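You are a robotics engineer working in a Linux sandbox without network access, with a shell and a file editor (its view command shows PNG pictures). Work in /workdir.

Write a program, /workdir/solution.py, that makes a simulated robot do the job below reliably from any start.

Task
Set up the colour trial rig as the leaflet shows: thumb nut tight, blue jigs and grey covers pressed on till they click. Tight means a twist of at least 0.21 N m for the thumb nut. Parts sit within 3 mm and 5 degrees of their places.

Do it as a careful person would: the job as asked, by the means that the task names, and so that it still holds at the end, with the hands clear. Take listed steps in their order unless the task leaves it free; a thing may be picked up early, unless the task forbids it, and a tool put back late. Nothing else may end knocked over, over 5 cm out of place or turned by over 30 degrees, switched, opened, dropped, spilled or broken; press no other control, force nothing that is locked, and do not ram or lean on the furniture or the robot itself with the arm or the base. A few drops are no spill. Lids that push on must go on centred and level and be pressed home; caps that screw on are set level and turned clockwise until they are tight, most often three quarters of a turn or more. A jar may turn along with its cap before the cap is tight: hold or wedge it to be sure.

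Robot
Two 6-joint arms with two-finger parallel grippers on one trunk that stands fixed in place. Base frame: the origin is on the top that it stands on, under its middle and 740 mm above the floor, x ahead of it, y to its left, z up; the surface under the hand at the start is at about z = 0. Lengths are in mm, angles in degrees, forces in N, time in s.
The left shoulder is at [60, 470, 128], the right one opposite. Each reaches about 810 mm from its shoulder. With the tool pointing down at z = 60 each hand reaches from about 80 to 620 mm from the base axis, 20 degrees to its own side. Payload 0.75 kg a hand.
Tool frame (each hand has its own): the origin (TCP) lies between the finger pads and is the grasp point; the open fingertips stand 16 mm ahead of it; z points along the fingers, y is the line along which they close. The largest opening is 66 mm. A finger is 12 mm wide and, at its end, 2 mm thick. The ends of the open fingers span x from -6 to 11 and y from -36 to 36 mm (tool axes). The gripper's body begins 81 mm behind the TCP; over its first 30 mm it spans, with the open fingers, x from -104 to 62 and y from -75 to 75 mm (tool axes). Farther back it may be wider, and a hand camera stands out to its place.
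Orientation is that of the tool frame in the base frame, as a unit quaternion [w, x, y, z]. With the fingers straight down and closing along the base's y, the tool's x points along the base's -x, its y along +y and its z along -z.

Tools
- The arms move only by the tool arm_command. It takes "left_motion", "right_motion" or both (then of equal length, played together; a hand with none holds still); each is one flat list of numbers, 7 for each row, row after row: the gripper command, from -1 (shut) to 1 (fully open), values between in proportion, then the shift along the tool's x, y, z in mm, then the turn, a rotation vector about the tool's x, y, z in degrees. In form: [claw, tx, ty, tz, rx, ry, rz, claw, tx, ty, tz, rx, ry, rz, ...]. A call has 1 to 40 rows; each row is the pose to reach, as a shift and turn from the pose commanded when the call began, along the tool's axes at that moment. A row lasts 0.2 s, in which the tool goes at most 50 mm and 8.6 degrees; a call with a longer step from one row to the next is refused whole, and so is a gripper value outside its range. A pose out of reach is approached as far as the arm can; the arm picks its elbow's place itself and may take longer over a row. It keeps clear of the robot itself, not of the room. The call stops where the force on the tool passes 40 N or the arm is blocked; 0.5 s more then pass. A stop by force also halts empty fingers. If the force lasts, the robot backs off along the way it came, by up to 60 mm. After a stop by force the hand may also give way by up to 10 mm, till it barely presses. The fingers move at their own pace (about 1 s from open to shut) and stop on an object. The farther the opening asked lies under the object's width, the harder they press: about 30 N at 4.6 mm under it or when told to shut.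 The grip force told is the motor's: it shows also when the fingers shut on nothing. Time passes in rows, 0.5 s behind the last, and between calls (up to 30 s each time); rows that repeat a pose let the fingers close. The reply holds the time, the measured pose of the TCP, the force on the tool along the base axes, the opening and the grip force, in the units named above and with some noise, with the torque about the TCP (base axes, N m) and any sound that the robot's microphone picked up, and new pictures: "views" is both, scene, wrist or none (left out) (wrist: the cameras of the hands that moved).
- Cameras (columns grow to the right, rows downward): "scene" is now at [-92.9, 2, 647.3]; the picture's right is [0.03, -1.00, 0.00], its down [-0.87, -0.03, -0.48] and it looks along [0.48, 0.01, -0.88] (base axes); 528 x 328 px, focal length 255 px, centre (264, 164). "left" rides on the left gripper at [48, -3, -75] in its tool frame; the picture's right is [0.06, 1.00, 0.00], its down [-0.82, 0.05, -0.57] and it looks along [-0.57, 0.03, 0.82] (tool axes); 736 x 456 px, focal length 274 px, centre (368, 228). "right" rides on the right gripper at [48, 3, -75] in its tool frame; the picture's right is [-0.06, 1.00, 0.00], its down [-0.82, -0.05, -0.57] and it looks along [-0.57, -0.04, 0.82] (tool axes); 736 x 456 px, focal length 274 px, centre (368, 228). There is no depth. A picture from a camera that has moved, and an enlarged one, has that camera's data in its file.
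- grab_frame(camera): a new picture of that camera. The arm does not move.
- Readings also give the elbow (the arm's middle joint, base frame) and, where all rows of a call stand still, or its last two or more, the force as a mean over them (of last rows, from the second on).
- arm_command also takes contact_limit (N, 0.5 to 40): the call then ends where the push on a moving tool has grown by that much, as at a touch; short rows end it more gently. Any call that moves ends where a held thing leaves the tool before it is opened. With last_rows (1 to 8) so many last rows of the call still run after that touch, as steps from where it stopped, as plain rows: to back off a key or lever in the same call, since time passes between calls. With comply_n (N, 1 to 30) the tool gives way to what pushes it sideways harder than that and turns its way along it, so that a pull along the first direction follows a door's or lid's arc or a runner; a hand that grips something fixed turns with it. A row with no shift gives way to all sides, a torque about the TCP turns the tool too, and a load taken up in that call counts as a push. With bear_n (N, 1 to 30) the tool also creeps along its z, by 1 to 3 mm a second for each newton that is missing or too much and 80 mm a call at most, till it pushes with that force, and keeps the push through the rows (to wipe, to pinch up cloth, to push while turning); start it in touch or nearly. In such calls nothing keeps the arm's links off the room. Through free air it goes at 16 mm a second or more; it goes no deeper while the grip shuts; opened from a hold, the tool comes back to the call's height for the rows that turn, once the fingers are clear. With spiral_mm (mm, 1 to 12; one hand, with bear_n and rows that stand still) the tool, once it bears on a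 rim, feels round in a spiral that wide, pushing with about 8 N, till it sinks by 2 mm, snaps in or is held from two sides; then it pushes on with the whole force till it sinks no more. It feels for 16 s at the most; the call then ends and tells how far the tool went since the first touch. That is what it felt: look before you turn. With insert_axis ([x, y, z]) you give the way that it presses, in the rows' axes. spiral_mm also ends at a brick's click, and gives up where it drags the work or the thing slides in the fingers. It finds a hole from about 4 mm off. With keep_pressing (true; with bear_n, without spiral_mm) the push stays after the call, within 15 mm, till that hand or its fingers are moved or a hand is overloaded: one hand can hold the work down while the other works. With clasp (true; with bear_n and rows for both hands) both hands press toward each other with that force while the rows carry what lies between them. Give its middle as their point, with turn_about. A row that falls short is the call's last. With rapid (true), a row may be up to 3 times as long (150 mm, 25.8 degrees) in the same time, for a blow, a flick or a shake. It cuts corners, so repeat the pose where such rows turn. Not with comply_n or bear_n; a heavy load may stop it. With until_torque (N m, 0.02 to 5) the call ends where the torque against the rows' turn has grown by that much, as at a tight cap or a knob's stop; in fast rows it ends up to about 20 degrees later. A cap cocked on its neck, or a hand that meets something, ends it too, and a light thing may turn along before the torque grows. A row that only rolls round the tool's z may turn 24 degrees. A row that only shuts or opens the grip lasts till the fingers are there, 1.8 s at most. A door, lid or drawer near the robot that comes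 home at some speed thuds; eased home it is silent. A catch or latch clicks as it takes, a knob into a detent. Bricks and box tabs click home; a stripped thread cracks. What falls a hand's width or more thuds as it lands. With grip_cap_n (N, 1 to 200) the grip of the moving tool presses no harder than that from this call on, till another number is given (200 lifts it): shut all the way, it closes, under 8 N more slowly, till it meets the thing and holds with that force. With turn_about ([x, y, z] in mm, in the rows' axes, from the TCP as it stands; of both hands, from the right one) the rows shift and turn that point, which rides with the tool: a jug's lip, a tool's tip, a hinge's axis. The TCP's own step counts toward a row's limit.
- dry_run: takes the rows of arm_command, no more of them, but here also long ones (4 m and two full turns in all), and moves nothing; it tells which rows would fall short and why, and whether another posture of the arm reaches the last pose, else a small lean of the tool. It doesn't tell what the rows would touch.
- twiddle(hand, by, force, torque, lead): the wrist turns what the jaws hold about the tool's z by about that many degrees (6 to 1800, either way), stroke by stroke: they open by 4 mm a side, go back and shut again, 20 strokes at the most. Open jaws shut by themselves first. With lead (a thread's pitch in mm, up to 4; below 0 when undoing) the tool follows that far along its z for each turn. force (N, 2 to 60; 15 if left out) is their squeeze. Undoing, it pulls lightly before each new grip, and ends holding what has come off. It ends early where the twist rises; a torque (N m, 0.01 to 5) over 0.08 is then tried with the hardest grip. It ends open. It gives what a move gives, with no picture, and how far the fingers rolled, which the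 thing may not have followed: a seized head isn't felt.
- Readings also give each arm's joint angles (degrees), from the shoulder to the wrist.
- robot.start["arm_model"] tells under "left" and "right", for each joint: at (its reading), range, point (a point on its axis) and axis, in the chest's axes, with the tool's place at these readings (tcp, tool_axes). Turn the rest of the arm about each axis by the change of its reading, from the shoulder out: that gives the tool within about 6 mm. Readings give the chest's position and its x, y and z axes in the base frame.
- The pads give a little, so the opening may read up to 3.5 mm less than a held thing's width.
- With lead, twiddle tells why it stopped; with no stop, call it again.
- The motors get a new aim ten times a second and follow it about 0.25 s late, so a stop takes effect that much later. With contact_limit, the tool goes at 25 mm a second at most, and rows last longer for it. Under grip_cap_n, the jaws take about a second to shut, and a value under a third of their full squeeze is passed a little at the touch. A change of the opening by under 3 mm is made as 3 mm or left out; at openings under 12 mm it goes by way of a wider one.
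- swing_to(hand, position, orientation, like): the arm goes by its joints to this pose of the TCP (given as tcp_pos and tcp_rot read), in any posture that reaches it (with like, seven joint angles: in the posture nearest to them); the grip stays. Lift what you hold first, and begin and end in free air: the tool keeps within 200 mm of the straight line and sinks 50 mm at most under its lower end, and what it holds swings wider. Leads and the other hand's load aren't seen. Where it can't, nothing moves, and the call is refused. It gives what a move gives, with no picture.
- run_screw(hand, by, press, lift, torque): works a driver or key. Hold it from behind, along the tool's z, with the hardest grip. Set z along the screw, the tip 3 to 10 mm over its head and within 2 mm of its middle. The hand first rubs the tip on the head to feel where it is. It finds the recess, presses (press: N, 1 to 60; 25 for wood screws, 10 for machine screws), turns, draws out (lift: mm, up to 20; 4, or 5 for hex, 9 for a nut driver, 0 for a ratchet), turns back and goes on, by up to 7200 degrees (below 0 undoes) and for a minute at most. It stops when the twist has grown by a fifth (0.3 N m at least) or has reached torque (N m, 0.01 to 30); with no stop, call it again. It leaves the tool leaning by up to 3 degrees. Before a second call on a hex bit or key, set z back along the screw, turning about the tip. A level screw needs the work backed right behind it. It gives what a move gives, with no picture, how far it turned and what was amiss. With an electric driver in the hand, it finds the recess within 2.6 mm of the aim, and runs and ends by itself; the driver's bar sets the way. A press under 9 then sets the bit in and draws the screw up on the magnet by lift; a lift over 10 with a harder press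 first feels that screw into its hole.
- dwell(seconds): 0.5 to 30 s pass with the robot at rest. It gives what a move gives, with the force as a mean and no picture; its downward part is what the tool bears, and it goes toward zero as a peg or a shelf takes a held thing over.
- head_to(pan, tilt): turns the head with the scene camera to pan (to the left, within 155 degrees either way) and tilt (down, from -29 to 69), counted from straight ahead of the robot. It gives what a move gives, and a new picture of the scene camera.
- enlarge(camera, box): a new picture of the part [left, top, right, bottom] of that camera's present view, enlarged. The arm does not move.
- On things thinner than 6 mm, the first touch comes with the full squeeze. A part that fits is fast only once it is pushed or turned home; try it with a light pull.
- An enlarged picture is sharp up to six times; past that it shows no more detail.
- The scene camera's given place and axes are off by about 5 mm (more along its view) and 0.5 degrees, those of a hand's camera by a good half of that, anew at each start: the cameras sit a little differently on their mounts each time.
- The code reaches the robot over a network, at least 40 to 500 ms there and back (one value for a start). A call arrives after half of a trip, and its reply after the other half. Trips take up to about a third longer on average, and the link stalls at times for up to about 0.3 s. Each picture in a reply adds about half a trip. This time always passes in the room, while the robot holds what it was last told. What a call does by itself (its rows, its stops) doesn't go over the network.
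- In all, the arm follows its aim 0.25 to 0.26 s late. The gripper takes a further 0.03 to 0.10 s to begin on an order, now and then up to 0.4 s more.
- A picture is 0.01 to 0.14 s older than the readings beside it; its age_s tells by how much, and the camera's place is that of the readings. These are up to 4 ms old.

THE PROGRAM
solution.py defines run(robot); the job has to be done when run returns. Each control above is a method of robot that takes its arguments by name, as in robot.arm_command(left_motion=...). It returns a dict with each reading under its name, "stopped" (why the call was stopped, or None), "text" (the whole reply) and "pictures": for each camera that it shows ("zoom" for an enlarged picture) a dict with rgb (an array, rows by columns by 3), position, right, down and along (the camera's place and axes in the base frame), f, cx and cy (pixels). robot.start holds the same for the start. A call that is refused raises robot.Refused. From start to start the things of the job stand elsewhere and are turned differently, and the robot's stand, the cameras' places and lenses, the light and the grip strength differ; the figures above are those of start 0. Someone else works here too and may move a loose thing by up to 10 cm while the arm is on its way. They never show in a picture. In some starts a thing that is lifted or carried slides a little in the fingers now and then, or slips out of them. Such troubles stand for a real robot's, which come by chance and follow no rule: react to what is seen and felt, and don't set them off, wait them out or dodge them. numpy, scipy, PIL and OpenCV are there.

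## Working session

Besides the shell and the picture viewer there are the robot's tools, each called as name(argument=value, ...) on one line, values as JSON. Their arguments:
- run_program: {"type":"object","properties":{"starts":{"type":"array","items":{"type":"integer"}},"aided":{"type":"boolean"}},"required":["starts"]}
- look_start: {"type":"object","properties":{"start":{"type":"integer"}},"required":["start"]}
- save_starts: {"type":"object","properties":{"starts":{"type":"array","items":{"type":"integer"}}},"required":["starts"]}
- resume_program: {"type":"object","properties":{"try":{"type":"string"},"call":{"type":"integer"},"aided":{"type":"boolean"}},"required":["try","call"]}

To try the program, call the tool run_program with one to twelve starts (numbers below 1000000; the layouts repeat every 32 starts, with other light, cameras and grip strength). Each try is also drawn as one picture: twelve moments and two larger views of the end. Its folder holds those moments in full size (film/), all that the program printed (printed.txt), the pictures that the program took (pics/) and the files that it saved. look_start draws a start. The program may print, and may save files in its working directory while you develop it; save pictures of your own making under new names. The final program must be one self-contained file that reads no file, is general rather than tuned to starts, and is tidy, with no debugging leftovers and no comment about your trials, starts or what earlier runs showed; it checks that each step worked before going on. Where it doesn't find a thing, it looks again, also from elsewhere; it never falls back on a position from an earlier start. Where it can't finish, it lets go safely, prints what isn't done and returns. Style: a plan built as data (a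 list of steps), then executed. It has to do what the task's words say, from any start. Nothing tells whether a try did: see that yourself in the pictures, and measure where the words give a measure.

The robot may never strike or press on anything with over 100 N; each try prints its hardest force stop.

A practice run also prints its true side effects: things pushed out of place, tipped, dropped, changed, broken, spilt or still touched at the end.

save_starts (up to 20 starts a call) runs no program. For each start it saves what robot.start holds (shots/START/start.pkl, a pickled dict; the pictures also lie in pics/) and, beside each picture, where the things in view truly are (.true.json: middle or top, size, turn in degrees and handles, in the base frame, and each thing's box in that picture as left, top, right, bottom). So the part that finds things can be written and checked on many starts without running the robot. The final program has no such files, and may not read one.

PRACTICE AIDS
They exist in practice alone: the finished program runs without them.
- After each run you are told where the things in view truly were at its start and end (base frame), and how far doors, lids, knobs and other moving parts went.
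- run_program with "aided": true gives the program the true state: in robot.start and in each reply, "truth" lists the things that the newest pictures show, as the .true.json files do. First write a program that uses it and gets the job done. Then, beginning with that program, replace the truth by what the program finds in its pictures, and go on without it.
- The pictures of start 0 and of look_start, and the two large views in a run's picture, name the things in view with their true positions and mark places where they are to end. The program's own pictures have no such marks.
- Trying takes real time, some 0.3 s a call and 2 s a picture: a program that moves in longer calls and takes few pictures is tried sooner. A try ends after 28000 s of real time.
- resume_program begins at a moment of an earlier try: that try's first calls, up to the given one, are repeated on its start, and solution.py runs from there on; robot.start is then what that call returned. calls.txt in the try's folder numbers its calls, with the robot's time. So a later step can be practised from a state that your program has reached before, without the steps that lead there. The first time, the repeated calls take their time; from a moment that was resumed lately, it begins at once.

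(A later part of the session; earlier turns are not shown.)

```bash
cd /workdir && cat src/d_vision.py src/e_arm.py
```

```text
# --------------------------------------------------------------------------
# Pictures, and fitting shapes to their edges
# --------------------------------------------------------------------------


def camera_pose(picture):
    axes = np.c_[picture["right"], picture["down"], picture["along"]]
    return pose(Rotation.from_matrix(axes).as_matrix(), picture["position"])


class View:
    """A picture with the pose T of its camera; screens are (shape, pose) pairs that hide things."""

    def __init__(self, picture, T):
        self.rgb = np.ascontiguousarray(picture["rgb"][..., :3])
        self.f, self.c = float(picture["f"]), np.array([picture["cx"], picture["cy"]], float)
        self.size = np.array(self.rgb.shape[1::-1])
        self.T = T
        self.blocked = np.zeros(self.rgb.shape[:2], bool)
        self.screens = []
        self.smooth = cv2.GaussianBlur(self.rgb.astype(np.float32), (0, 0), 0.8)
        self.level = cv2.GaussianBlur(self.smooth.mean(2), (0, 0), 6) + 20

    @property
    def eye(self):
        return self.T[:3, 3]

    def project(self, points):
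        q = (np.asarray(points, float) - self.eye) @ self.T[:3, :3]
        return self.c + self.f * q[..., :2] / np.maximum(q[..., 2:], 1.0)

    def depth(self, points):
        return (np.asarray(points, float) - self.eye) @ self.T[:3, 2]

    def rays(self, pixels):
        d = (np.asarray(pixels, float) - self.c) / self.f
        return unit(np.concatenate([d, np.ones_like(d[..., :1])], -1) @ self.T[:3, :3].T)

    def on_level(self, pixels, z):
        d = self.rays(pixels)
        return self.eye + d * ((z - self.eye[2]) / np.minimum(d[..., 2:], -1e-3))

    def shows(self, pixels, border=2):
        ok = np.all((pixels > border) & (pixels < self.size - border), -1)
        i = np.clip(pixels, 0, self.size - 1).astype(int)
        return ok & ~self.blocked[i[..., 1], i[..., 0]]

    def sample(self, image, pixels):
        p = np.asarray(pixels, np.float32) - 0.5
        grid = p.reshape(-1, p.shape[-2], 2) if p.ndim > 2 else p[None]
        out = cv2.remap(image, grid, None, cv2.INTER_LINEAR, borderMode=cv2.BORDER_REPLICATE)
        return out.reshape(p.shape[:-1] + image.shape[2:])


def colour_of(rgb):
    """Logarithmic brightness, red over green and blue over green."""
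    r, g, b = cv2.split(np.log(cv2.GaussianBlur(rgb.astype(np.float32), (0, 0), 0.8) + 14))
    return cv2.merge([(r + g + b) / 3, r - g, b - g])


def outline(shape, T, view, spacing, others=()):
    """Points of the shape's visible edges (its own frame), their normals in the picture,
    and the materials on their inner and outer sides."""
    eye = apply(inv(T), view.eye)
    loops = []
    for solid in shape.solids:
        world = apply(T, solid.points)
        if view.depth(world).min() > 8:
            order = cv2.convexHull(view.project(world).astype(np.float32), returnPoints=False)[:, 0]
            loops.append((solid.points[np.r_[order, order[0]]], solid))
    loops += [(curve, None) for curve in shape.curves if view.depth(apply(T, curve)).min() > 8]
    points, normals, owners = [], [], []
    for line, solid in loops:
        uv = view.project(apply(T, line))
        run = np.r_[0, np.cumsum(np.linalg.norm(np.diff(uv, axis=0), axis=1))]
        at = np.arange(spacing / 2, min(run[-1], 4000), spacing)
        k = np.clip(np.searchsorted(run, at) - 1, 0, len(line) - 2)
        part = ((at - run[k]) / np.maximum(run[k + 1] - run[k], 1e-9))[:, None]
        along = unit(uv[k + 1] - uv[k])
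        points.append(line[k] * (1 - part) + line[k + 1] * part)
        normals.append(np.c_[along[:, 1], -along[:, 0]])
        owners += [solid.tag if solid else "curve"] * len(at)
    if not owners:
        return np.zeros((0, 3)), np.zeros((0, 2)), np.zeros(0, str), np.zeros(0, str)
    points, normals, owners = np.vstack(points), np.vstack(normals), np.array(owners)
    uv = view.project(apply(T, points))
    keep = view.shows(uv)
    points, normals, owners, uv = points[keep], normals[keep], owners[keep], uv[keep]
    distance = np.linalg.norm(points - eye, axis=1)
    beside = view.rays(uv + normals * (0.25 * view.f / distance)[:, None])
    reach, met = shape.entry(T, view.eye, beside)
    behind = np.where(np.isfinite(reach), np.array([s.tag for s in shape.solids] + [""])[met], "")
    seam = (reach < distance + 1.5) & (behind == owners)
    keep = (reach > distance - 1.5) & ~seam
    for other, place in list(others) + view.screens:
        keep &= other.entry(place, view.eye, beside)[0] > distance - 1.5
    return points[keep], normals[keep], owners[keep], behind[keep]


CONTRAST = np.array([[1 / 3, 2, 0], [1 / 3, -2, -2], [1 / 3, 0, 2]], np.float32)


def edge_profiles(view, uv, normals, reach):
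    """The colour step at each pixel along the normals, from -reach to reach."""
    steps = np.arange(-reach - 1, reach + 2)
    pixels = uv[:, None] + steps[None, :, None] * normals[:, None]
    colours = view.sample(view.smooth, pixels) @ CONTRAST
    clear = view.shows(pixels, 1)
    gain = (clear[:, 2:] & clear[:, :-2]) / view.sample(view.level, pixels[:, 1:-1])
    return (colours[:, 2:] - colours[:, :-2]) * gain[..., None]


def nearest_edges(strength, spread):
    """For each profile the offset and strength of its likeliest edge."""
    reach = strength.shape[1] // 2
    offsets = np.arange(1 - reach, reach)
    left, mid, right = strength[:, :-2], strength[:, 1:-1], strength[:, 2:]
    merit = np.where((mid >= left) & (mid > right), mid / (mid + 0.25), 0) * np.exp(-0.5 * (offsets / spread) ** 2)
    k = merit.argmax(1)
    rows = np.arange(len(k))
    a, b, c = left[rows, k], mid[rows, k], right[rows, k]
    fine = np.clip(0.5 * (a - c) / np.minimum(a - 2 * b + c, -1e-6), -0.5, 0.5)
    return offsets[k] + fine, np.where(merit[rows, k] > 0, b, 0)


def pixel_jacobian(view, world, normals, frame):
    """How far edge points move along their normals for a twist (mm, degrees) given in a frame."""
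    q = (world - view.eye) @ view.T[:3, :3]
    g = np.c_[normals, -(normals * q[:, :2]).sum(1) / q[:, 2]] * (view.f / q[:, 2:])
    g = g @ view.T[:3, :3].T @ frame[:3, :3]
    return np.c_[g, np.radians(np.cross(apply(inv(frame), world), g))]


class Fit:
    """A pose found in pictures: support is the share of its outline that lies on edges."""

    def __init__(self, T, support, count, information):
        self.T, self.support, self.count, self.information = T, support, count, information


def fit(shape, start, views, sigma, reaches=(10, 6, 4, 3, 3), prior=None, others=(), spacing=4.0):
    """Refines a pose. sigma bounds the twist, in the shape's own frame, away from the prior pose."""
    prior = start if prior is None else prior
    stiffness = np.diag(1 / np.square(np.maximum(sigma, 1e-3)))
    T, information, hits = start, np.zeros((6, 6)), np.zeros(0)
    for reach in reaches:
        rows, gaps, weights = [], [], []
        for view in views:
            points, normals, inner, outer = outline(shape, T, view, spacing, others)
            if len(points) == 0:
                continue
            world = apply(T, points)
            steps = edge_profiles(view, view.project(world), normals, reach)
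            gap, strength = nearest_edges(np.linalg.norm(steps, axis=2), 0.6 * reach)
            rows.append(pixel_jacobian(view, world, normals, T))
            gaps.append(gap)
            weights.append(np.clip((strength - 0.03) / 0.12, 0, 1))
        if not rows:
            return Fit(T, 0.0, 0, np.zeros((6, 6)))
        J, gap, weight = np.vstack(rows), np.concatenate(gaps), np.concatenate(weights)
        away, step = to_twist(inv(prior) @ T), np.zeros(6)
        for scale in np.geomspace(0.6 * reach, max(0.15 * reach, 0.6), 6):
            w = weight / (1 + ((gap - J @ step) / scale) ** 2) ** 2
            information = J.T @ (J * w[:, None]) / 2
            step = np.linalg.solve(information + stiffness, J.T @ (w * gap) / 2 - stiffness @ away)
        T = T @ from_twist(step)
        hits = weight * (np.abs(gap - J @ step) < 1.3)
    return Fit(T, float(hits.mean()), len(hits), information)


def best_offset(shape, T, view, reach, others=()):
    """The shift in pixels that lays the shape's outline best on the picture's edges."""
    points, normals, _, _ = outline(shape, T, view, 5.0, others)
    if len(points) < 10:
        return np.zeros(2)
    uv = view.project(apply(T, points))
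    steps = np.clip(np.linalg.norm(edge_profiles(view, uv, normals, int(1.5 * reach) + 1), axis=2), 0, 0.25)
    steps = ndimage.gaussian_filter1d(steps, 1.5, axis=1)
    grid = np.mgrid[-reach:reach + 1, -reach:reach + 1].reshape(2, -1).T
    k = np.rint(grid @ normals.T).astype(int) + steps.shape[1] // 2
    return grid[steps[np.arange(len(uv)), k].sum(1).argmax()].astype(float)


# --------------------------------------------------------------------------
# The arms
# --------------------------------------------------------------------------

JOINT_LOW = np.array([-175, -104, 2, -175, -105, -175.0])
JOINT_HIGH = np.array([175, 70, 178, 175, 126, 175.0])
JOINT_STIFFNESS = np.array([43, 265, 227, 10.4, 37, 10.4])  # N m per radian
JOINT_PLAY = np.array([0.12, 1.05, 0.33, 0.11, 0.16, 0.14])  # half the dead band of friction, degrees
UPPER_ARM, FOREARM, WRIST_TO_TCP = (59.55, 0, 300), 300, 199.7
FULL_OPENING = 66.0


class Trouble(Exception):
    """A step did not go as meant."""


class Arm:
    """One arm: its kinematics, its calibration and moves that allow for its friction."""

    def __init__(self, robot, name):
        self.robot, self.name = robot, name
        self.side = 1 if name == "right" else -1
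        self.shoulder = np.array([60.0, -470.0 * self.side, 128.0])
        self.offsets, self.stand = np.zeros(6), np.zeros(3)
        self.read(robot.start)
        self.mount = inv(self.tool(self.joints)) @ camera_pose(robot.start["pictures"][name])
        self.given_mount = self.mount
        self.command = self.tool(self.joints)
        self.sag = np.zeros(6)
        self.doubt = np.diag(np.square(np.r_[3, 3, 3, 1, 1, 1, 0.05, 0.8, 0.6, 0.5, 0.5, 0.1]))
        self.opening = FULL_OPENING
        self.calibrated = False
        self.load = None

    # Kinematics

    def frames(self, q):
        s = self.side
        waist = shift(*(self.shoulder + self.stand)) @ rz(s * q[0])
        shoulder = waist @ ry(q[1])
        elbow = shoulder @ shift(*UPPER_ARM) @ ry(q[2])
        forearm = elbow @ shift(z=FOREARM) @ rz(s * q[3])
        wrist = forearm @ ry(q[4])
        return waist, shoulder, elbow, forearm, wrist, wrist @ rz(s * q[5]) @ shift(z=WRIST_TO_TCP)

    def tool(self, q):
        return self.frames(q)[-1]

    def jacobian(self, q):
        """The TCP's shift (mm) and turn (degrees), in base axes, for a degree of each joint."""
        frames, s = self.frames(q), self.side
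        axes = np.array([F[:3, k] * sign for F, k, sign in zip(frames, (2, 1, 1, 2, 1, 2), (s, 1, 1, s, 1, s))])
        levers = frames[-1][:3, 3] - np.array([F[:3, 3] for F in frames])
        return np.vstack([np.radians(np.cross(axes, levers)).T, axes.T])

    def solve(self, T, margin=4.0):
        """The joint angles for a tool pose, or None where it is out of comfortable reach."""
        w = T[:3, 3] - T[:3, 2] * WRIST_TO_TCP - self.shoulder - self.stand
        upper, crank = np.linalg.norm(UPPER_ARM), np.arctan2(UPPER_ARM[0], UPPER_ARM[2])
        cosine = (w @ w - upper ** 2 - FOREARM ** 2) / (2 * upper * FOREARM)
        if abs(cosine) > np.cos(np.radians(3 * margin)) or np.hypot(w[0], w[1]) < 20 * margin:
            return None
        bend = np.arccos(cosine)
        lean = np.arctan2(np.hypot(w[0], w[1]), w[2]) - np.arctan2(FOREARM * np.sin(bend), upper + FOREARM * cosine)
        waist, lift, elbow = heading(w), np.degrees(lean - crank), np.degrees(bend + crank)
        M = (rz(waist) @ ry(lift + elbow))[:3, :3].T @ T[:3, :3]
        q = np.array([self.side * waist, lift, elbow, self.side * heading(M[:, 2]), angle_between(M[:, 2], UP),
                      self.side * heading((-M[2, 0], M[2, 1]))])
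        inside = np.all((q > JOINT_LOW + margin) & (q < JOINT_HIGH - margin)) and q[4] > 4 * margin
        return q if inside else None

    # Readings

    def read(self, reply):
        name = self.name
        q = np.delete(reply[name + "_joint angles"], 2)
        w, x, y, z = reply[name + "_tcp_rot"]
        T, J = self.tool(q), self.jacobian(q) / np.array([0.12, 0.12, 0.12, 0.08, 0.08, 0.08])[:, None]
        turn = Rotation.from_quat([x, y, z, w]) * Rotation.from_matrix(T[:3, :3]).inv()
        gap = np.r_[(reply[name + "_tcp_pos"] + self.stand - T[:3, 3]) / 0.12, turn.as_rotvec(degrees=True) / 0.08]
        self.joints = q + np.linalg.solve(J.T @ J + np.eye(6) / 0.04 ** 2, J.T @ gap)
        self.width = reply[name + "_gripper_width"]
        self.squeeze = reply[name + "_grasp_force"]
        self.force = np.array(reply.get(name + "_mean force", reply[name + "_wrist_force"]))
        self.moment = np.array(reply[name + "_moment"])
        self.reply = reply

    @property
    def q(self):
        return self.joints + self.offsets

    @property
    def pose(self):
        return self.tool(self.q)

    # Motion

    def send(self, aims, opening=None, **options):
        """Plays a list of poses as rows. Returns whether they all ran."""
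        self.opening = self.opening if opening is None else float(np.clip(opening, 0, FULL_OPENING))
        poses = []
        for last, aim in zip([self.command] + aims, aims):
            step = to_twist(inv(last) @ aim)
            count = int(max(np.linalg.norm(step[:3]) / 46, np.linalg.norm(step[3:]) / 8.2)) + 1
            poses += [last @ from_twist(step * (k + 1) / count) for k in range(count)]
        for first in range(0, len(poses), 40):
            part, origin = poses[first:first + 40], inv(self.command)
            rows = [[2 * self.opening / FULL_OPENING - 1, *to_twist(origin @ T)] for T in part]
            self.read(self.robot.arm_command(**{self.name + "_motion": np.ravel(rows).tolist()}, **options))
            if self.reply["stopped"] or "out of reach" in self.reply["text"]:
                self.lose_track(5)
                return False
            self.command = part[-1]
            self.blur(0.3, 0.12)
        return True

    def lever(self):
        """How a twist about the shoulder shows at the commanded TCP."""
        A = np.eye(6)
        A[:3, 3:] = np.radians(np.cross(np.eye(3), self.command[:3, 3] - self.shoulder)).T
        return A

    def blur(self, mm, degrees):
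        spread = np.linalg.inv(self.lever()) * np.repeat((mm, degrees), 3)
        self.doubt[:6, :6] += spread @ spread.T

    def lose_track(self, mm):
        """The robot has changed its command by itself, to about where the tool is."""
        self.command = self.tool(self.joints)
        self.doubt[:6, :], self.doubt[:, :6] = 0, 0
        self.blur(mm, mm / 6)

    def learn(self, goal, lead, travel):
        """A Kalman step: a miss is put down to the command having drifted, and to the joints' sag."""
        self.doubt[6:, 6:] += np.diag(np.square(min(travel, 60) * np.array([0, 3, 3, 3, 3, 1]) / 1000))
        H = np.c_[np.linalg.solve(self.jacobian(self.joints), self.lever()), -np.eye(6)]
        noise = 0.05 + self.dead_band(goal) * np.where(np.abs(lead) == 1, 0.08, 0.8)
        gain = self.doubt @ H.T @ np.linalg.inv(H @ self.doubt @ H.T + np.diag(noise ** 2))
        change = gain @ (self.q - goal)
        self.doubt -= gain @ H @ self.doubt
        self.command = about(self.shoulder, from_twist(change[:6])) @ self.command
        self.sag += change[6:]

    def dead_band(self, q):
        """How far each joint's aim has to lead before it moves; the shoulder's grows with its load."""
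        upper, fore = np.radians(q[1]), np.radians(q[1] + q[2])
        load = 0.66 * np.sin(upper) + 0.115 * np.cos(upper) + 0.355 * np.sin(fore)
        return JOINT_PLAY * [1, max(abs(load), 0.25), 1, 1, 1, 1]

    def follow(self, path, opening=None, free=True, push=(0, 0, 0), rest=1, **options):
        """Goes through true joint angles, aiming past each by the friction and by a wanted push."""
        trail, aims = [self.q] * 3 + list(path), []
        for q, earlier in zip(path, trail):
            lead = np.clip((q - earlier) / 0.04, -1, 1)
            load = np.degrees(np.degrees(self.jacobian(q)[:3].T) @ push / 1000 / JOINT_STIFFNESS)
            aims.append(self.tool(q - self.offsets + self.sag + self.dead_band(q) * lead + load))
        done = self.send(aims + aims[-1:] * rest, opening, **options)
        if done and free:
            self.learn(path[-1], lead, np.abs(path[-1] - trail[0])[1:5].max())
        return done

    def line(self, T, step=25.0):
        """Joint angles along the straight way to T, slowing down at the end."""
        start = self.pose
        twist = to_twist(inv(start) @ T)
        rows = max(np.linalg.norm(twist[:3]) / step, np.linalg.norm(twist[3:]) / 7)
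        path = [self.solve(start @ from_twist(twist * share), 0.5) for share in eased(rows)]
        if any(q is None for q in path) or np.abs(np.diff([self.q] + path, axis=0)).max() > 40:
            raise Trouble("the %s arm cannot reach" % self.name)
        return path

    def glide(self, T, step=25.0, **options):
        return self.follow(self.line(T, step), **options)

    def sweep(self, stops, **options):
        """Goes by the joints through a list of postures."""
        path, last = [], self.q
        for q in stops:
            along = [self.tool(p) for p in np.linspace(last, q, 9)]
            steps = np.array([to_twist(inv(a) @ b) for a, b in zip(along, along[1:])])
            rows = 8 * max(np.linalg.norm(steps[:, :3], axis=1).max() / 40, np.linalg.norm(steps[:, 3:], axis=1).max() / 7.5)
            path += [last + (q - last) * share for share in eased(rows)]
            last = q
        return self.follow(path, **options)

    def settle(self, T, across, along, tries=4):
        """Corrects the tool's place by the readings, till it is within so many mm across and along the vertical."""
        for _ in range(tries):
            error = self.pose[:3, 3] - T[:3, 3]
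            if np.hypot(*error[:2]) < across and abs(error[2]) < along:
                return
            self.glide(T)

    def set_opening(self, opening, **options):
        return self.send([self.command] * 3, opening, **options)

    def picture(self):
        reply = self.robot.grab_frame(camera=self.name)
        return reply["pictures"][self.name]


def eased(rows):
    """Shares of a way of so many rows, with shorter steps at both ends."""
    if rows < 0.15:
        return np.ones(1)
    count = int(np.ceil(rows))
    steps = np.r_[[0.5] * (count > 1), np.ones(max(count - 1, 1)), 0.45, 0.12]
    return np.cumsum(steps) / steps.sum()
```

```bash
cd /workdir && cat src/f_calibration.py src/g_planning.py src/i_cell.py src/j_skills.py
```

```text
# --------------------------------------------------------------------------
# Hand cameras, and calibration of the arms by what they see
# --------------------------------------------------------------------------

GAZE = unit([-0.36, 0, 0.93])  # a line of sight in the tool's axes that the fingers leave free


def hand_view(arm, picture):
    """The picture of a hand camera, with the fingers masked."""
    view = View(picture, arm.pose @ arm.mount)
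    mask = np.zeros(view.blocked.shape, np.uint8)
    for finger in finger_points(arm.width):
        edges = np.vstack([np.linspace(a, b, 8) for a in finger for b in finger])
        world = apply(arm.pose, edges)
        pixels = view.project(world[view.depth(world) > 15]).astype(np.int32)
        cv2.fillConvexPoly(mask, cv2.convexHull(pixels), 1)
    grow = int((4 if arm.calibrated else 12) * view.f / 274) * 2 + 1
    view.blocked = cv2.dilate(mask, np.ones((grow, grow), np.uint8)) > 0
    return view


def gazing(arm, target, distance, azimuth, tilt, roll):
    """The tool pose that looks at a point from a side, with the camera rolled about its line of sight."""
    T = rz(azimuth) @ ry(tilt) @ rz(roll) @ DOWN @ swing(GAZE, UP)
    return shift(*(target - apply(T, arm.mount[:3, 3] + GAZE * distance))) @ T


def seek_landmark(shape, T, view, reach):
    """Finds a large shape although the camera may be turned by some degrees."""
    fits = []
    for roll in (0, -3.5, 3.5) if reach > 20 else (0,):
        guess = about(view.eye, from_twist(np.r_[0, 0, 0, view.T[:3, 2] * roll])) @ T
        middle = view.project(apply(guess, shape.centre))
        moved = middle + best_offset(shape, guess, view, reach)
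        guess = about(view.eye, swing(view.rays(middle), view.rays(moved))) @ guess
        fits.append(fit(shape, guess, [view], [15, 15, 15, 5, 5, 5], (12, 10, 8, 6, 4, 3, 3)))
    return max(fits, key=lambda found: found.support)


class Sighting:
    """A thing's pose as a hand camera saw it."""

    def __init__(self, arm, joints, thing, view, found):
        self.arm, self.joints, self.thing = arm, joints, thing
        self.seen = inv(view.T) @ found.T
        spread = np.linalg.inv(found.information + np.eye(6) * 1e-4) + np.diag([0.3] * 3 + [0.1] * 3) ** 2
        self.whiten = np.linalg.cholesky(np.linalg.inv(spread)).T

    def misfit(self, offsets, mount, stand, T):
        tool = shift(*(stand - self.arm.stand)) @ self.arm.tool(self.joints + offsets)
        return self.whiten @ to_twist(inv(tool @ mount @ self.seen) @ T)


def adjust(arms, sightings):
    """Finds the joint offsets, the cameras' mounts and the landmarks' poses that explain the sightings."""
    things = list(dict.fromkeys(s.thing for s in sightings))
    sigma = np.r_[np.tile([1.5, 1, 1, 3, 3, 3, 2.2, 2.2, 2.2, 0.2, 0.2, 0.2, 4, 4, 0.5], len(arms)),
                  np.tile([5, 5, 0.4, 0.08, 0.08, 1], len(things))]

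    def unpack(x):
        per_arm, per_thing = x[:15 * len(arms)].reshape(-1, 15), x[15 * len(arms):].reshape(-1, 6)
        return ({arm: (v[:6], arm.given_mount @ from_twist(v[6:12]), v[12:]) for arm, v in zip(arms, per_arm)},
                {thing: thing.surveyed @ from_twist(v) for thing, v in zip(things, per_thing)})

    def misfits(x):
        settings, poses = unpack(x)
        return np.array([s.misfit(*settings[s.arm], poses[s.thing]) for s in sightings])

    x, weights = np.zeros(len(sigma)), np.ones(len(sightings))
    for turn in range(7):
        now = misfits(x)
        if turn < 3:
            J = np.array([(misfits(x + step) - now).ravel() / 0.01 for step in np.eye(len(x)) * 0.01]).T
        if turn > 0:
            weights = 1 / (1 + np.square(now).sum(1) / 25)
        w = np.repeat(weights, 6)
        x -= np.linalg.solve(J.T @ (J * w[:, None]) + np.diag(sigma ** -2.0), J.T @ (w * now.ravel()) + x / sigma ** 2)
    settings, poses = unpack(x)
    result = np.linalg.norm(misfits(x), axis=1)
    for arm, setting in settings.items():
        arm.offsets, arm.mount, arm.stand = setting
    for thing, T in poses.items():
        thing.T = T
    return result


# --------------------------------------------------------------------------
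# Room to move: obstacles, routes and the choice of grasps
# --------------------------------------------------------------------------

FOREARM_SHAPE = Shape([box((-45, 45), (-45, 45), (0, FOREARM + 30), "hand")])
TIGHT, ROOMY = 1.5, 14.0  # the clearance wanted at the work, and on the way


class Thing:
    def __init__(self, kind, T):
        self.kind, self.shape = kind, kind.shape
        self.T = self.surveyed = T
        self.seat = None

    @property
    def middle(self):
        return apply(self.T, self.shape.centre)

    @property
    def cloud(self):
        return apply(self.T, self.shape.cloud)


class Load:
    """A thing in the hand; grip is its pose in the tool's frame."""

    def __init__(self, thing, grip):
        self.thing, self.shape, self.grip = thing, thing.shape, grip


class Obstacles:
    """The table top and a cloud of points to keep away from."""

    def __init__(self, clouds):
        points = np.vstack(clouds)
        self.points = points[np.argsort(points[:, 1])]
        self.y = self.points[:, 1].copy()

    def around(self, points, T, reach):
        """The lowest of some points at pose T, and the obstacles near them, in their own frame."""
        world = apply(T, points)
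        low, high = world.min(0) - reach, world.max(0) + reach
        slab = self.points[slice(*np.searchsorted(self.y, (low[1], high[1])))]
        slab = slab[slab[:, 2] > low[2]]
        return low[2] + reach, apply(inv(T), slab[(slab[:, 0] > low[0]) & (slab[:, 0] < high[0])])

    def gap(self, shape, T, reach):
        height, near = self.around(shape.points, T, reach)
        return min([height, reach] + [s.gap(near, reach) for s in shape.solids if len(near)])

    def clearance(self, arm, q, opening, load=None, reach=ROOMY):
        """The room round the fingers and their load; the bulkier parts of the arm need some more."""
        frames = arm.frames(q)
        T = frames[-1]
        height, near = self.around(np.vstack(finger_points(opening)), T, reach)
        near[:, 1] = np.abs(near[:, 1]) - opening / 2
        return min(height, FINGER.gap(near, reach), self.gap(PALM, T, reach + 5) - 5,
                   self.gap(FOREARM_SHAPE, frames[2], reach + 5) - 5,
                   self.gap(load.shape, T @ load.grip, reach) if load else reach)


def raised(arm, q, height):
    """A posture with the tool higher, and nearer to the shoulder where the reach calls for it."""
    T = arm.tool(q)
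    inward = unit((arm.shoulder - T[:3, 3]) * (1, 1, 0))
    for pull in (0, 0.3, 0.6, 1, -0.5) if height else ():
        higher = arm.solve(shift(*(height * (UP + pull * inward))) @ T, 2)
        if higher is not None and np.abs(higher - q).max() < 50:
            return higher
    return q


def route(arm, goal, obstacles, opening, margin=ROOMY):
    """Postures to pass on the way to a goal: over the things on the table, and no higher than needed."""
    start = arm.q

    def room(q):
        return obstacles.clearance(arm, q, opening, arm.load, margin)

    def underside(q):
        load = [apply(arm.load.grip, arm.load.shape.points)] if arm.load else []
        return apply(arm.tool(q), np.vstack([*finger_points(opening), PALM.points] + load))[:, 2].min()

    def free(a, b, least):
        travel = np.abs(b - a) @ (9, 9, 8, 4, 4, 2)
        shares = np.linspace(0, 1, int(travel / 25) + 3)[1:-1]
        return all(room(a + (b - a) * share) >= least for share in np.random.default_rng(0).permutation(shares))

    leaving, arriving = min(room(start), margin) - 2, min(room(goal), margin) - 2
    near = np.linalg.norm(arm.tool(start)[:3, 3] - arm.tool(goal)[:3, 3]) < 80
    if near and free(start, goal, min(leaving, arriving)):
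        return [goal]
    rng, ends = np.random.default_rng(0), []
    for level in (100, 130, 165, 205, 250):
        first, last = (raised(arm, q, max(level - underside(q), 0)) for q in (start, goal))
        if free(start, first, leaving) and free(last, goal, arriving):
            ends.append((first, last))
            if free(first, last, margin - 2):
                return [first, last, goal]
    for (first, last), _ in zip(itertools.cycle(ends[::-1]), range(150)):
        via = first + (last - first) * rng.uniform(0.1, 0.9, 6) + rng.normal((0, -15, 0, 0, 0, 0), (10, 12, 15, 15, 15, 15))
        via = np.clip(via, JOINT_LOW + 5, JOINT_HIGH - 5)
        via[4] = max(via[4], 20)
        if room(via) >= margin and free(first, via, margin - 2) and free(via, last, margin - 2):
            return [first, via, last, goal]
    raise Trouble("no free way for the %s arm" % arm.name)


def strain(q):
    """What speaks against a posture: a stretched elbow, and a wrist near its limits."""
    return (max(0, 55 - q[2]) / 10 + max(0, q[2] - 155) / 10 + abs(q[3]) / 50 + (q[5] / 130) ** 2
            + max(0, q[4] - 112) / 10 + max(0, 35 - q[4]) / 10)


class Stance:
    """The hand at a thing: where it grips, and where it hovers empty and loaded."""

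    def __init__(self, arm, grasp, place, opening, empty, loaded, cost):
        self.arm, self.grasp, self.place, self.opening = arm, grasp, place, opening
        self.empty, self.loaded, self.cost = empty, loaded, cost


def stance(arm, thing, grasp, place, obstacles, lift=0.0, limit=np.inf):
    """Plans a grasp of a thing at a place, which it has to leave straight up by lift. None if there is no room."""
    T = place @ grasp.T
    q = arm.solve(T) if T[2, 2] < -0.25 else None
    if q is None or strain(q) >= limit:
        return None
    gaps = {grasp.width + spare: obstacles.clearance(arm, q, grasp.width + spare, reach=6) for spare in (14, 8)}
    opening = max(gaps, key=lambda width: min(gaps[width], 3) + width / 100)
    if gaps[opening] < TIGHT:
        return None
    itself, load = Obstacles([apply(place, thing.shape.cloud)]), Load(thing, inv(grasp.T))

    def hover(direction, least, clear):
        for distance in range(15, 170, 15):
            there = arm.solve(shift(*(direction * distance)) @ T, 3)
            if there is None or np.abs(there - q).max() > 50 or obstacles.clearance(arm, there, opening, reach=2) < TIGHT:
                return None
            if distance >= least and clear(there) >= ROOMY - 2:
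                return there
        return None

    empty = hover(-T[:3, 2], 60, lambda there: min(o.clearance(arm, there, opening) for o in (obstacles, itself)))
    if empty is None:
        return None
    loaded = hover(UP, lift + 15, lambda there: obstacles.clearance(arm, there, grasp.width, load))
    if loaded is None:
        return None
    cost = max(strain(q), strain(loaded)) + (6 - gaps[opening]) / 3 + (opening < grasp.width + 10) / 2
    return Stance(arm, grasp, place, opening, empty, loaded, cost)


def best_stance(arm, thing, grasp, places, obstacles, lift=0.0, limit=np.inf):
    """The cheapest stance at any of some (pose, cost) places."""
    def estimate(option):
        q = arm.solve(option[0] @ grasp.T)
        return np.inf if q is None else strain(q) + option[1]

    best = None
    for place, cost in sorted(places, key=estimate):
        found = stance(arm, thing, grasp, place, obstacles, lift, limit - cost)
        if found and found.cost + cost < limit:
            found.cost += cost
            best, limit = found, found.cost
    return best


def alike(kind, T):
    """The poses in which a thing looks as it does at T, at no cost."""
    return [(T @ rz(yaw), 0.0) for yaw in kind.turns]


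def transfer(arms, thing, T, goals, obstacles, lift=0.0, grasps=None):
    """The best pair of stances to take a thing from pose T to one of the goals, or None."""
    best, limit = None, np.inf
    for grasp in sorted(grasps or thing.kind.grasps, key=lambda g: g.cost):
        for arm in arms:
            pick = best_stance(arm, thing, grasp, alike(thing.kind, T), obstacles, 0, limit - grasp.cost)
            put = pick and best_stance(arm, thing, grasp, goals, obstacles, lift, limit - grasp.cost - pick.cost)
            if put:
                best, limit = (pick, put), grasp.cost + pick.cost + put.cost
    return best
# --------------------------------------------------------------------------
# The work cell: what is known about it, and looking at it with the hands
# --------------------------------------------------------------------------


def farthest_apart(postures, count):
    """A varied choice of postures, in an order that is short to go through."""
    Q, weights = np.array(postures), np.array([2, 2, 1.5, 1, 1.3, 0.5])
    chosen = [np.abs(Q - np.median(Q, 0)).sum(1).argmin()]
    while len(chosen) < min(count, len(Q)):
        chosen.append(np.min([np.linalg.norm((Q - Q[k]) * weights, axis=1) for k in chosen], 0).argmax())
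    order = [chosen.pop(0)]
    while chosen:
        order.append(chosen.pop(np.argmin([np.abs(Q[k] - Q[order[-1]]).max() for k in chosen])))
    return Q[order]


class Cell:
    def __init__(self, robot):
        self.robot = robot
        self.arms = [Arm(robot, "left"), Arm(robot, "right")]
        self.things, self.clutter, self.rig = [], np.zeros((0, 3)), None
        self.at_work = None
        self.sightings = []

    def obstacles(self, *ignored):
        held = [arm.load.thing for arm in self.arms if arm.load]
        return Obstacles([self.clutter] + [t.cloud for t in self.things if t not in ignored and t not in held])

    @staticmethod
    def parking(arm):
        return arm.solve(shift(200, -520 * arm.side, 300) @ DOWN)

    def park(self):
        if self.at_work:
            self.travel(self.at_work, self.parking(self.at_work))
            self.at_work = None

    def travel(self, arm, goal, opening=None, margin=ROOMY):
        """Takes an arm to a posture, with the other one out of its way."""
        if self.at_work is not arm:
            self.park()
            self.at_work = arm
        widest = arm.width if arm.load else max(arm.width, opening or 0)
        way = route(arm, goal, self.obstacles(), widest, margin)
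        if not arm.sweep(way, opening=opening):
            raise Trouble("the %s arm was stopped on its way" % arm.name)

    def view(self, arm):
        view = hand_view(arm, arm.picture())
        view.screens = [(arm.load.shape, arm.pose @ arm.load.grip)] if arm.load else []
        return view

    def calibrate(self, arm):
        """Looks at the base from many sides, to learn where the hand and its camera truly are."""
        obstacles, target, postures = self.obstacles(), apply(self.rig.T, (0, 0, 30)), []
        for azimuth, tilt, roll in itertools.product(range(0, 360, 30), (10, 25, 40), range(0, 360, 45)):
            q = arm.solve(gazing(arm, target, 250, azimuth, tilt, roll), 8)
            if q is not None and abs(q[3]) < 80 and abs(q[5]) < 150 and obstacles.clearance(arm, q, 66, reach=45) >= 45:
                postures.append(q)
        for q in farthest_apart(postures, 9):
            self.travel(arm, q, FULL_OPENING, margin=35)
            view = self.view(arm)
            found = seek_landmark(BASE.shape, self.rig.T, view, 20 if arm.calibrated else 46)
            if found.support > 0.65:
                self.sightings.append(Sighting(arm, arm.joints, self.rig, view, found))
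                adjust(self.arms, self.sightings)
                arm.calibrated = sum(s.arm is arm for s in self.sightings) >= 3

    def neighbours(self, thing, distance=170):
        return [(t.shape, t.T) for t in self.things
                if t is not thing and t.kind is not LEAFLET and np.linalg.norm(t.middle - thing.middle) < distance]

    def refit(self, thing, view, sigma=(4, 4, 2, 0.3, 0.3, 3), reaches=(12, 8, 6, 4, 3, 3)):
        """Fits a thing near its known pose; sigma is along and about the base axes."""
        R = thing.T[:3, :3]
        spread = np.sqrt(np.r_[np.square(sigma[:3]) @ R ** 2, np.square(sigma[3:]) @ R ** 2])
        spread[5] *= not thing.kind.round
        return fit(thing.shape, thing.T, [view], spread, reaches, others=self.neighbours(thing))

    def drift(self, view):
        """The small move that takes the rig from where it is known to where this view shows it."""
        members = [t for t in self.things if t is self.rig or t.seat]
        assembly = joined([(t.shape, inv(self.rig.T) @ t.T) for t in members])
        found = fit(assembly, self.rig.T, [view], (1.5, 1.5, 1, 0.25, 0.25, 0.3), (8, 5, 4, 3, 3))
        return found.T @ inv(self.rig.T)

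    def check_grip(self, arm, view):
        """Measures how the load lies in the hand."""
        load, screens, view.screens = arm.load, view.screens, []
        sigma = np.array([1.5, 1.5, 1.5, 1.5, 1.5, 0 if load.thing.kind.round else 1.5])
        found = fit(load.shape, arm.pose @ load.grip, [view], sigma, (12, 8, 6, 4, 3, 3))
        load.grip = inv(arm.pose) @ found.T
        view.screens = [(load.shape, found.T)]
        return found
# --------------------------------------------------------------------------
# Skills
# --------------------------------------------------------------------------

SEARCH = [(0, 0), (0, 0)] + [tuple(ring(radius, 0, n=6)[k, :2]) for radius in (1.3, 2.5) for k in (0, 3, 1, 4, 2, 5)]


def take(cell, thing, pick):
    """Grips a thing and lifts it."""
    arm = pick.arm
    turn = inv(thing.T) @ pick.place
    cell.travel(arm, pick.empty, pick.opening)
    found = cell.refit(thing, cell.view(arm))
    if found.support < 0.5:
        raise Trouble("the %s is not where it was" % thing.kind.name)
    thing.T = found.T
    T = thing.T @ turn @ pick.grasp.T
    back = np.linalg.norm(arm.tool(pick.empty)[:3, 3] - (pick.place @ pick.grasp.T)[:3, 3])
    arm.settle(T @ shift(z=12 - back), 2, 3)
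    arm.glide(T @ shift(z=-8), 12)
    arm.glide(T, 5)
    arm.settle(T, 1.2, 1.0, 3)
    arm.set_opening(0)
    if abs(arm.width - pick.grasp.width) > 5:
        raise Trouble("the %s was missed" % thing.kind.name)
    arm.load = Load(thing, inv(pick.grasp.T))
    cell.check_grip(arm, cell.view(arm))
    arm.glide(shift(*(arm.tool(pick.loaded)[:3, 3] - (pick.place @ pick.grasp.T)[:3, 3])) @ arm.pose, 12)


def let_go(cell, put):
    arm, thing = put.arm, put.arm.load.thing
    thing.T = arm.pose @ arm.load.grip
    arm.set_opening(put.opening)
    arm.load = None
    back = np.linalg.norm(arm.tool(put.empty)[:3, 3] - (put.place @ put.grasp.T)[:3, 3])
    arm.glide(arm.pose @ shift(z=-back), 12)


def thread_on(cell, put, catches, stop=False):
    """Lowers the load to its place; catches are the heights above it at which it may land on a rim."""
    arm, load = put.arm, put.arm.load
    cell.travel(arm, put.loaded)
    for _ in range(2):
        view = cell.view(arm)
        cell.check_grip(arm, view)
        place = cell.drift(view) @ put.place
        arm.glide(shift(z=catches[0] + 7) @ place @ inv(load.grip), 10)

    def above(height, aside=(0, 0)):
        return shift(*aside, height) @ place @ inv(load.grip)

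    def height():
        return (arm.pose @ load.grip)[2, 3] - place[2, 3]

    for catch in catches:
        for aside in SEARCH:
            if catch == catches[0]:
                arm.settle(above(catch + 3, aside), 0.5, 2)
            else:
                arm.glide(above(catch + 3, aside), 5, free=False)
            arm.glide(above(catch - 8, aside), 3, free=False)
            if stop:
                return place
            if height() < catch - 3.5:
                break
        else:
            raise Trouble("the %s does not go on" % load.thing.kind.name)
    arm.glide(above(-1), 5, free=False)
    return place
```

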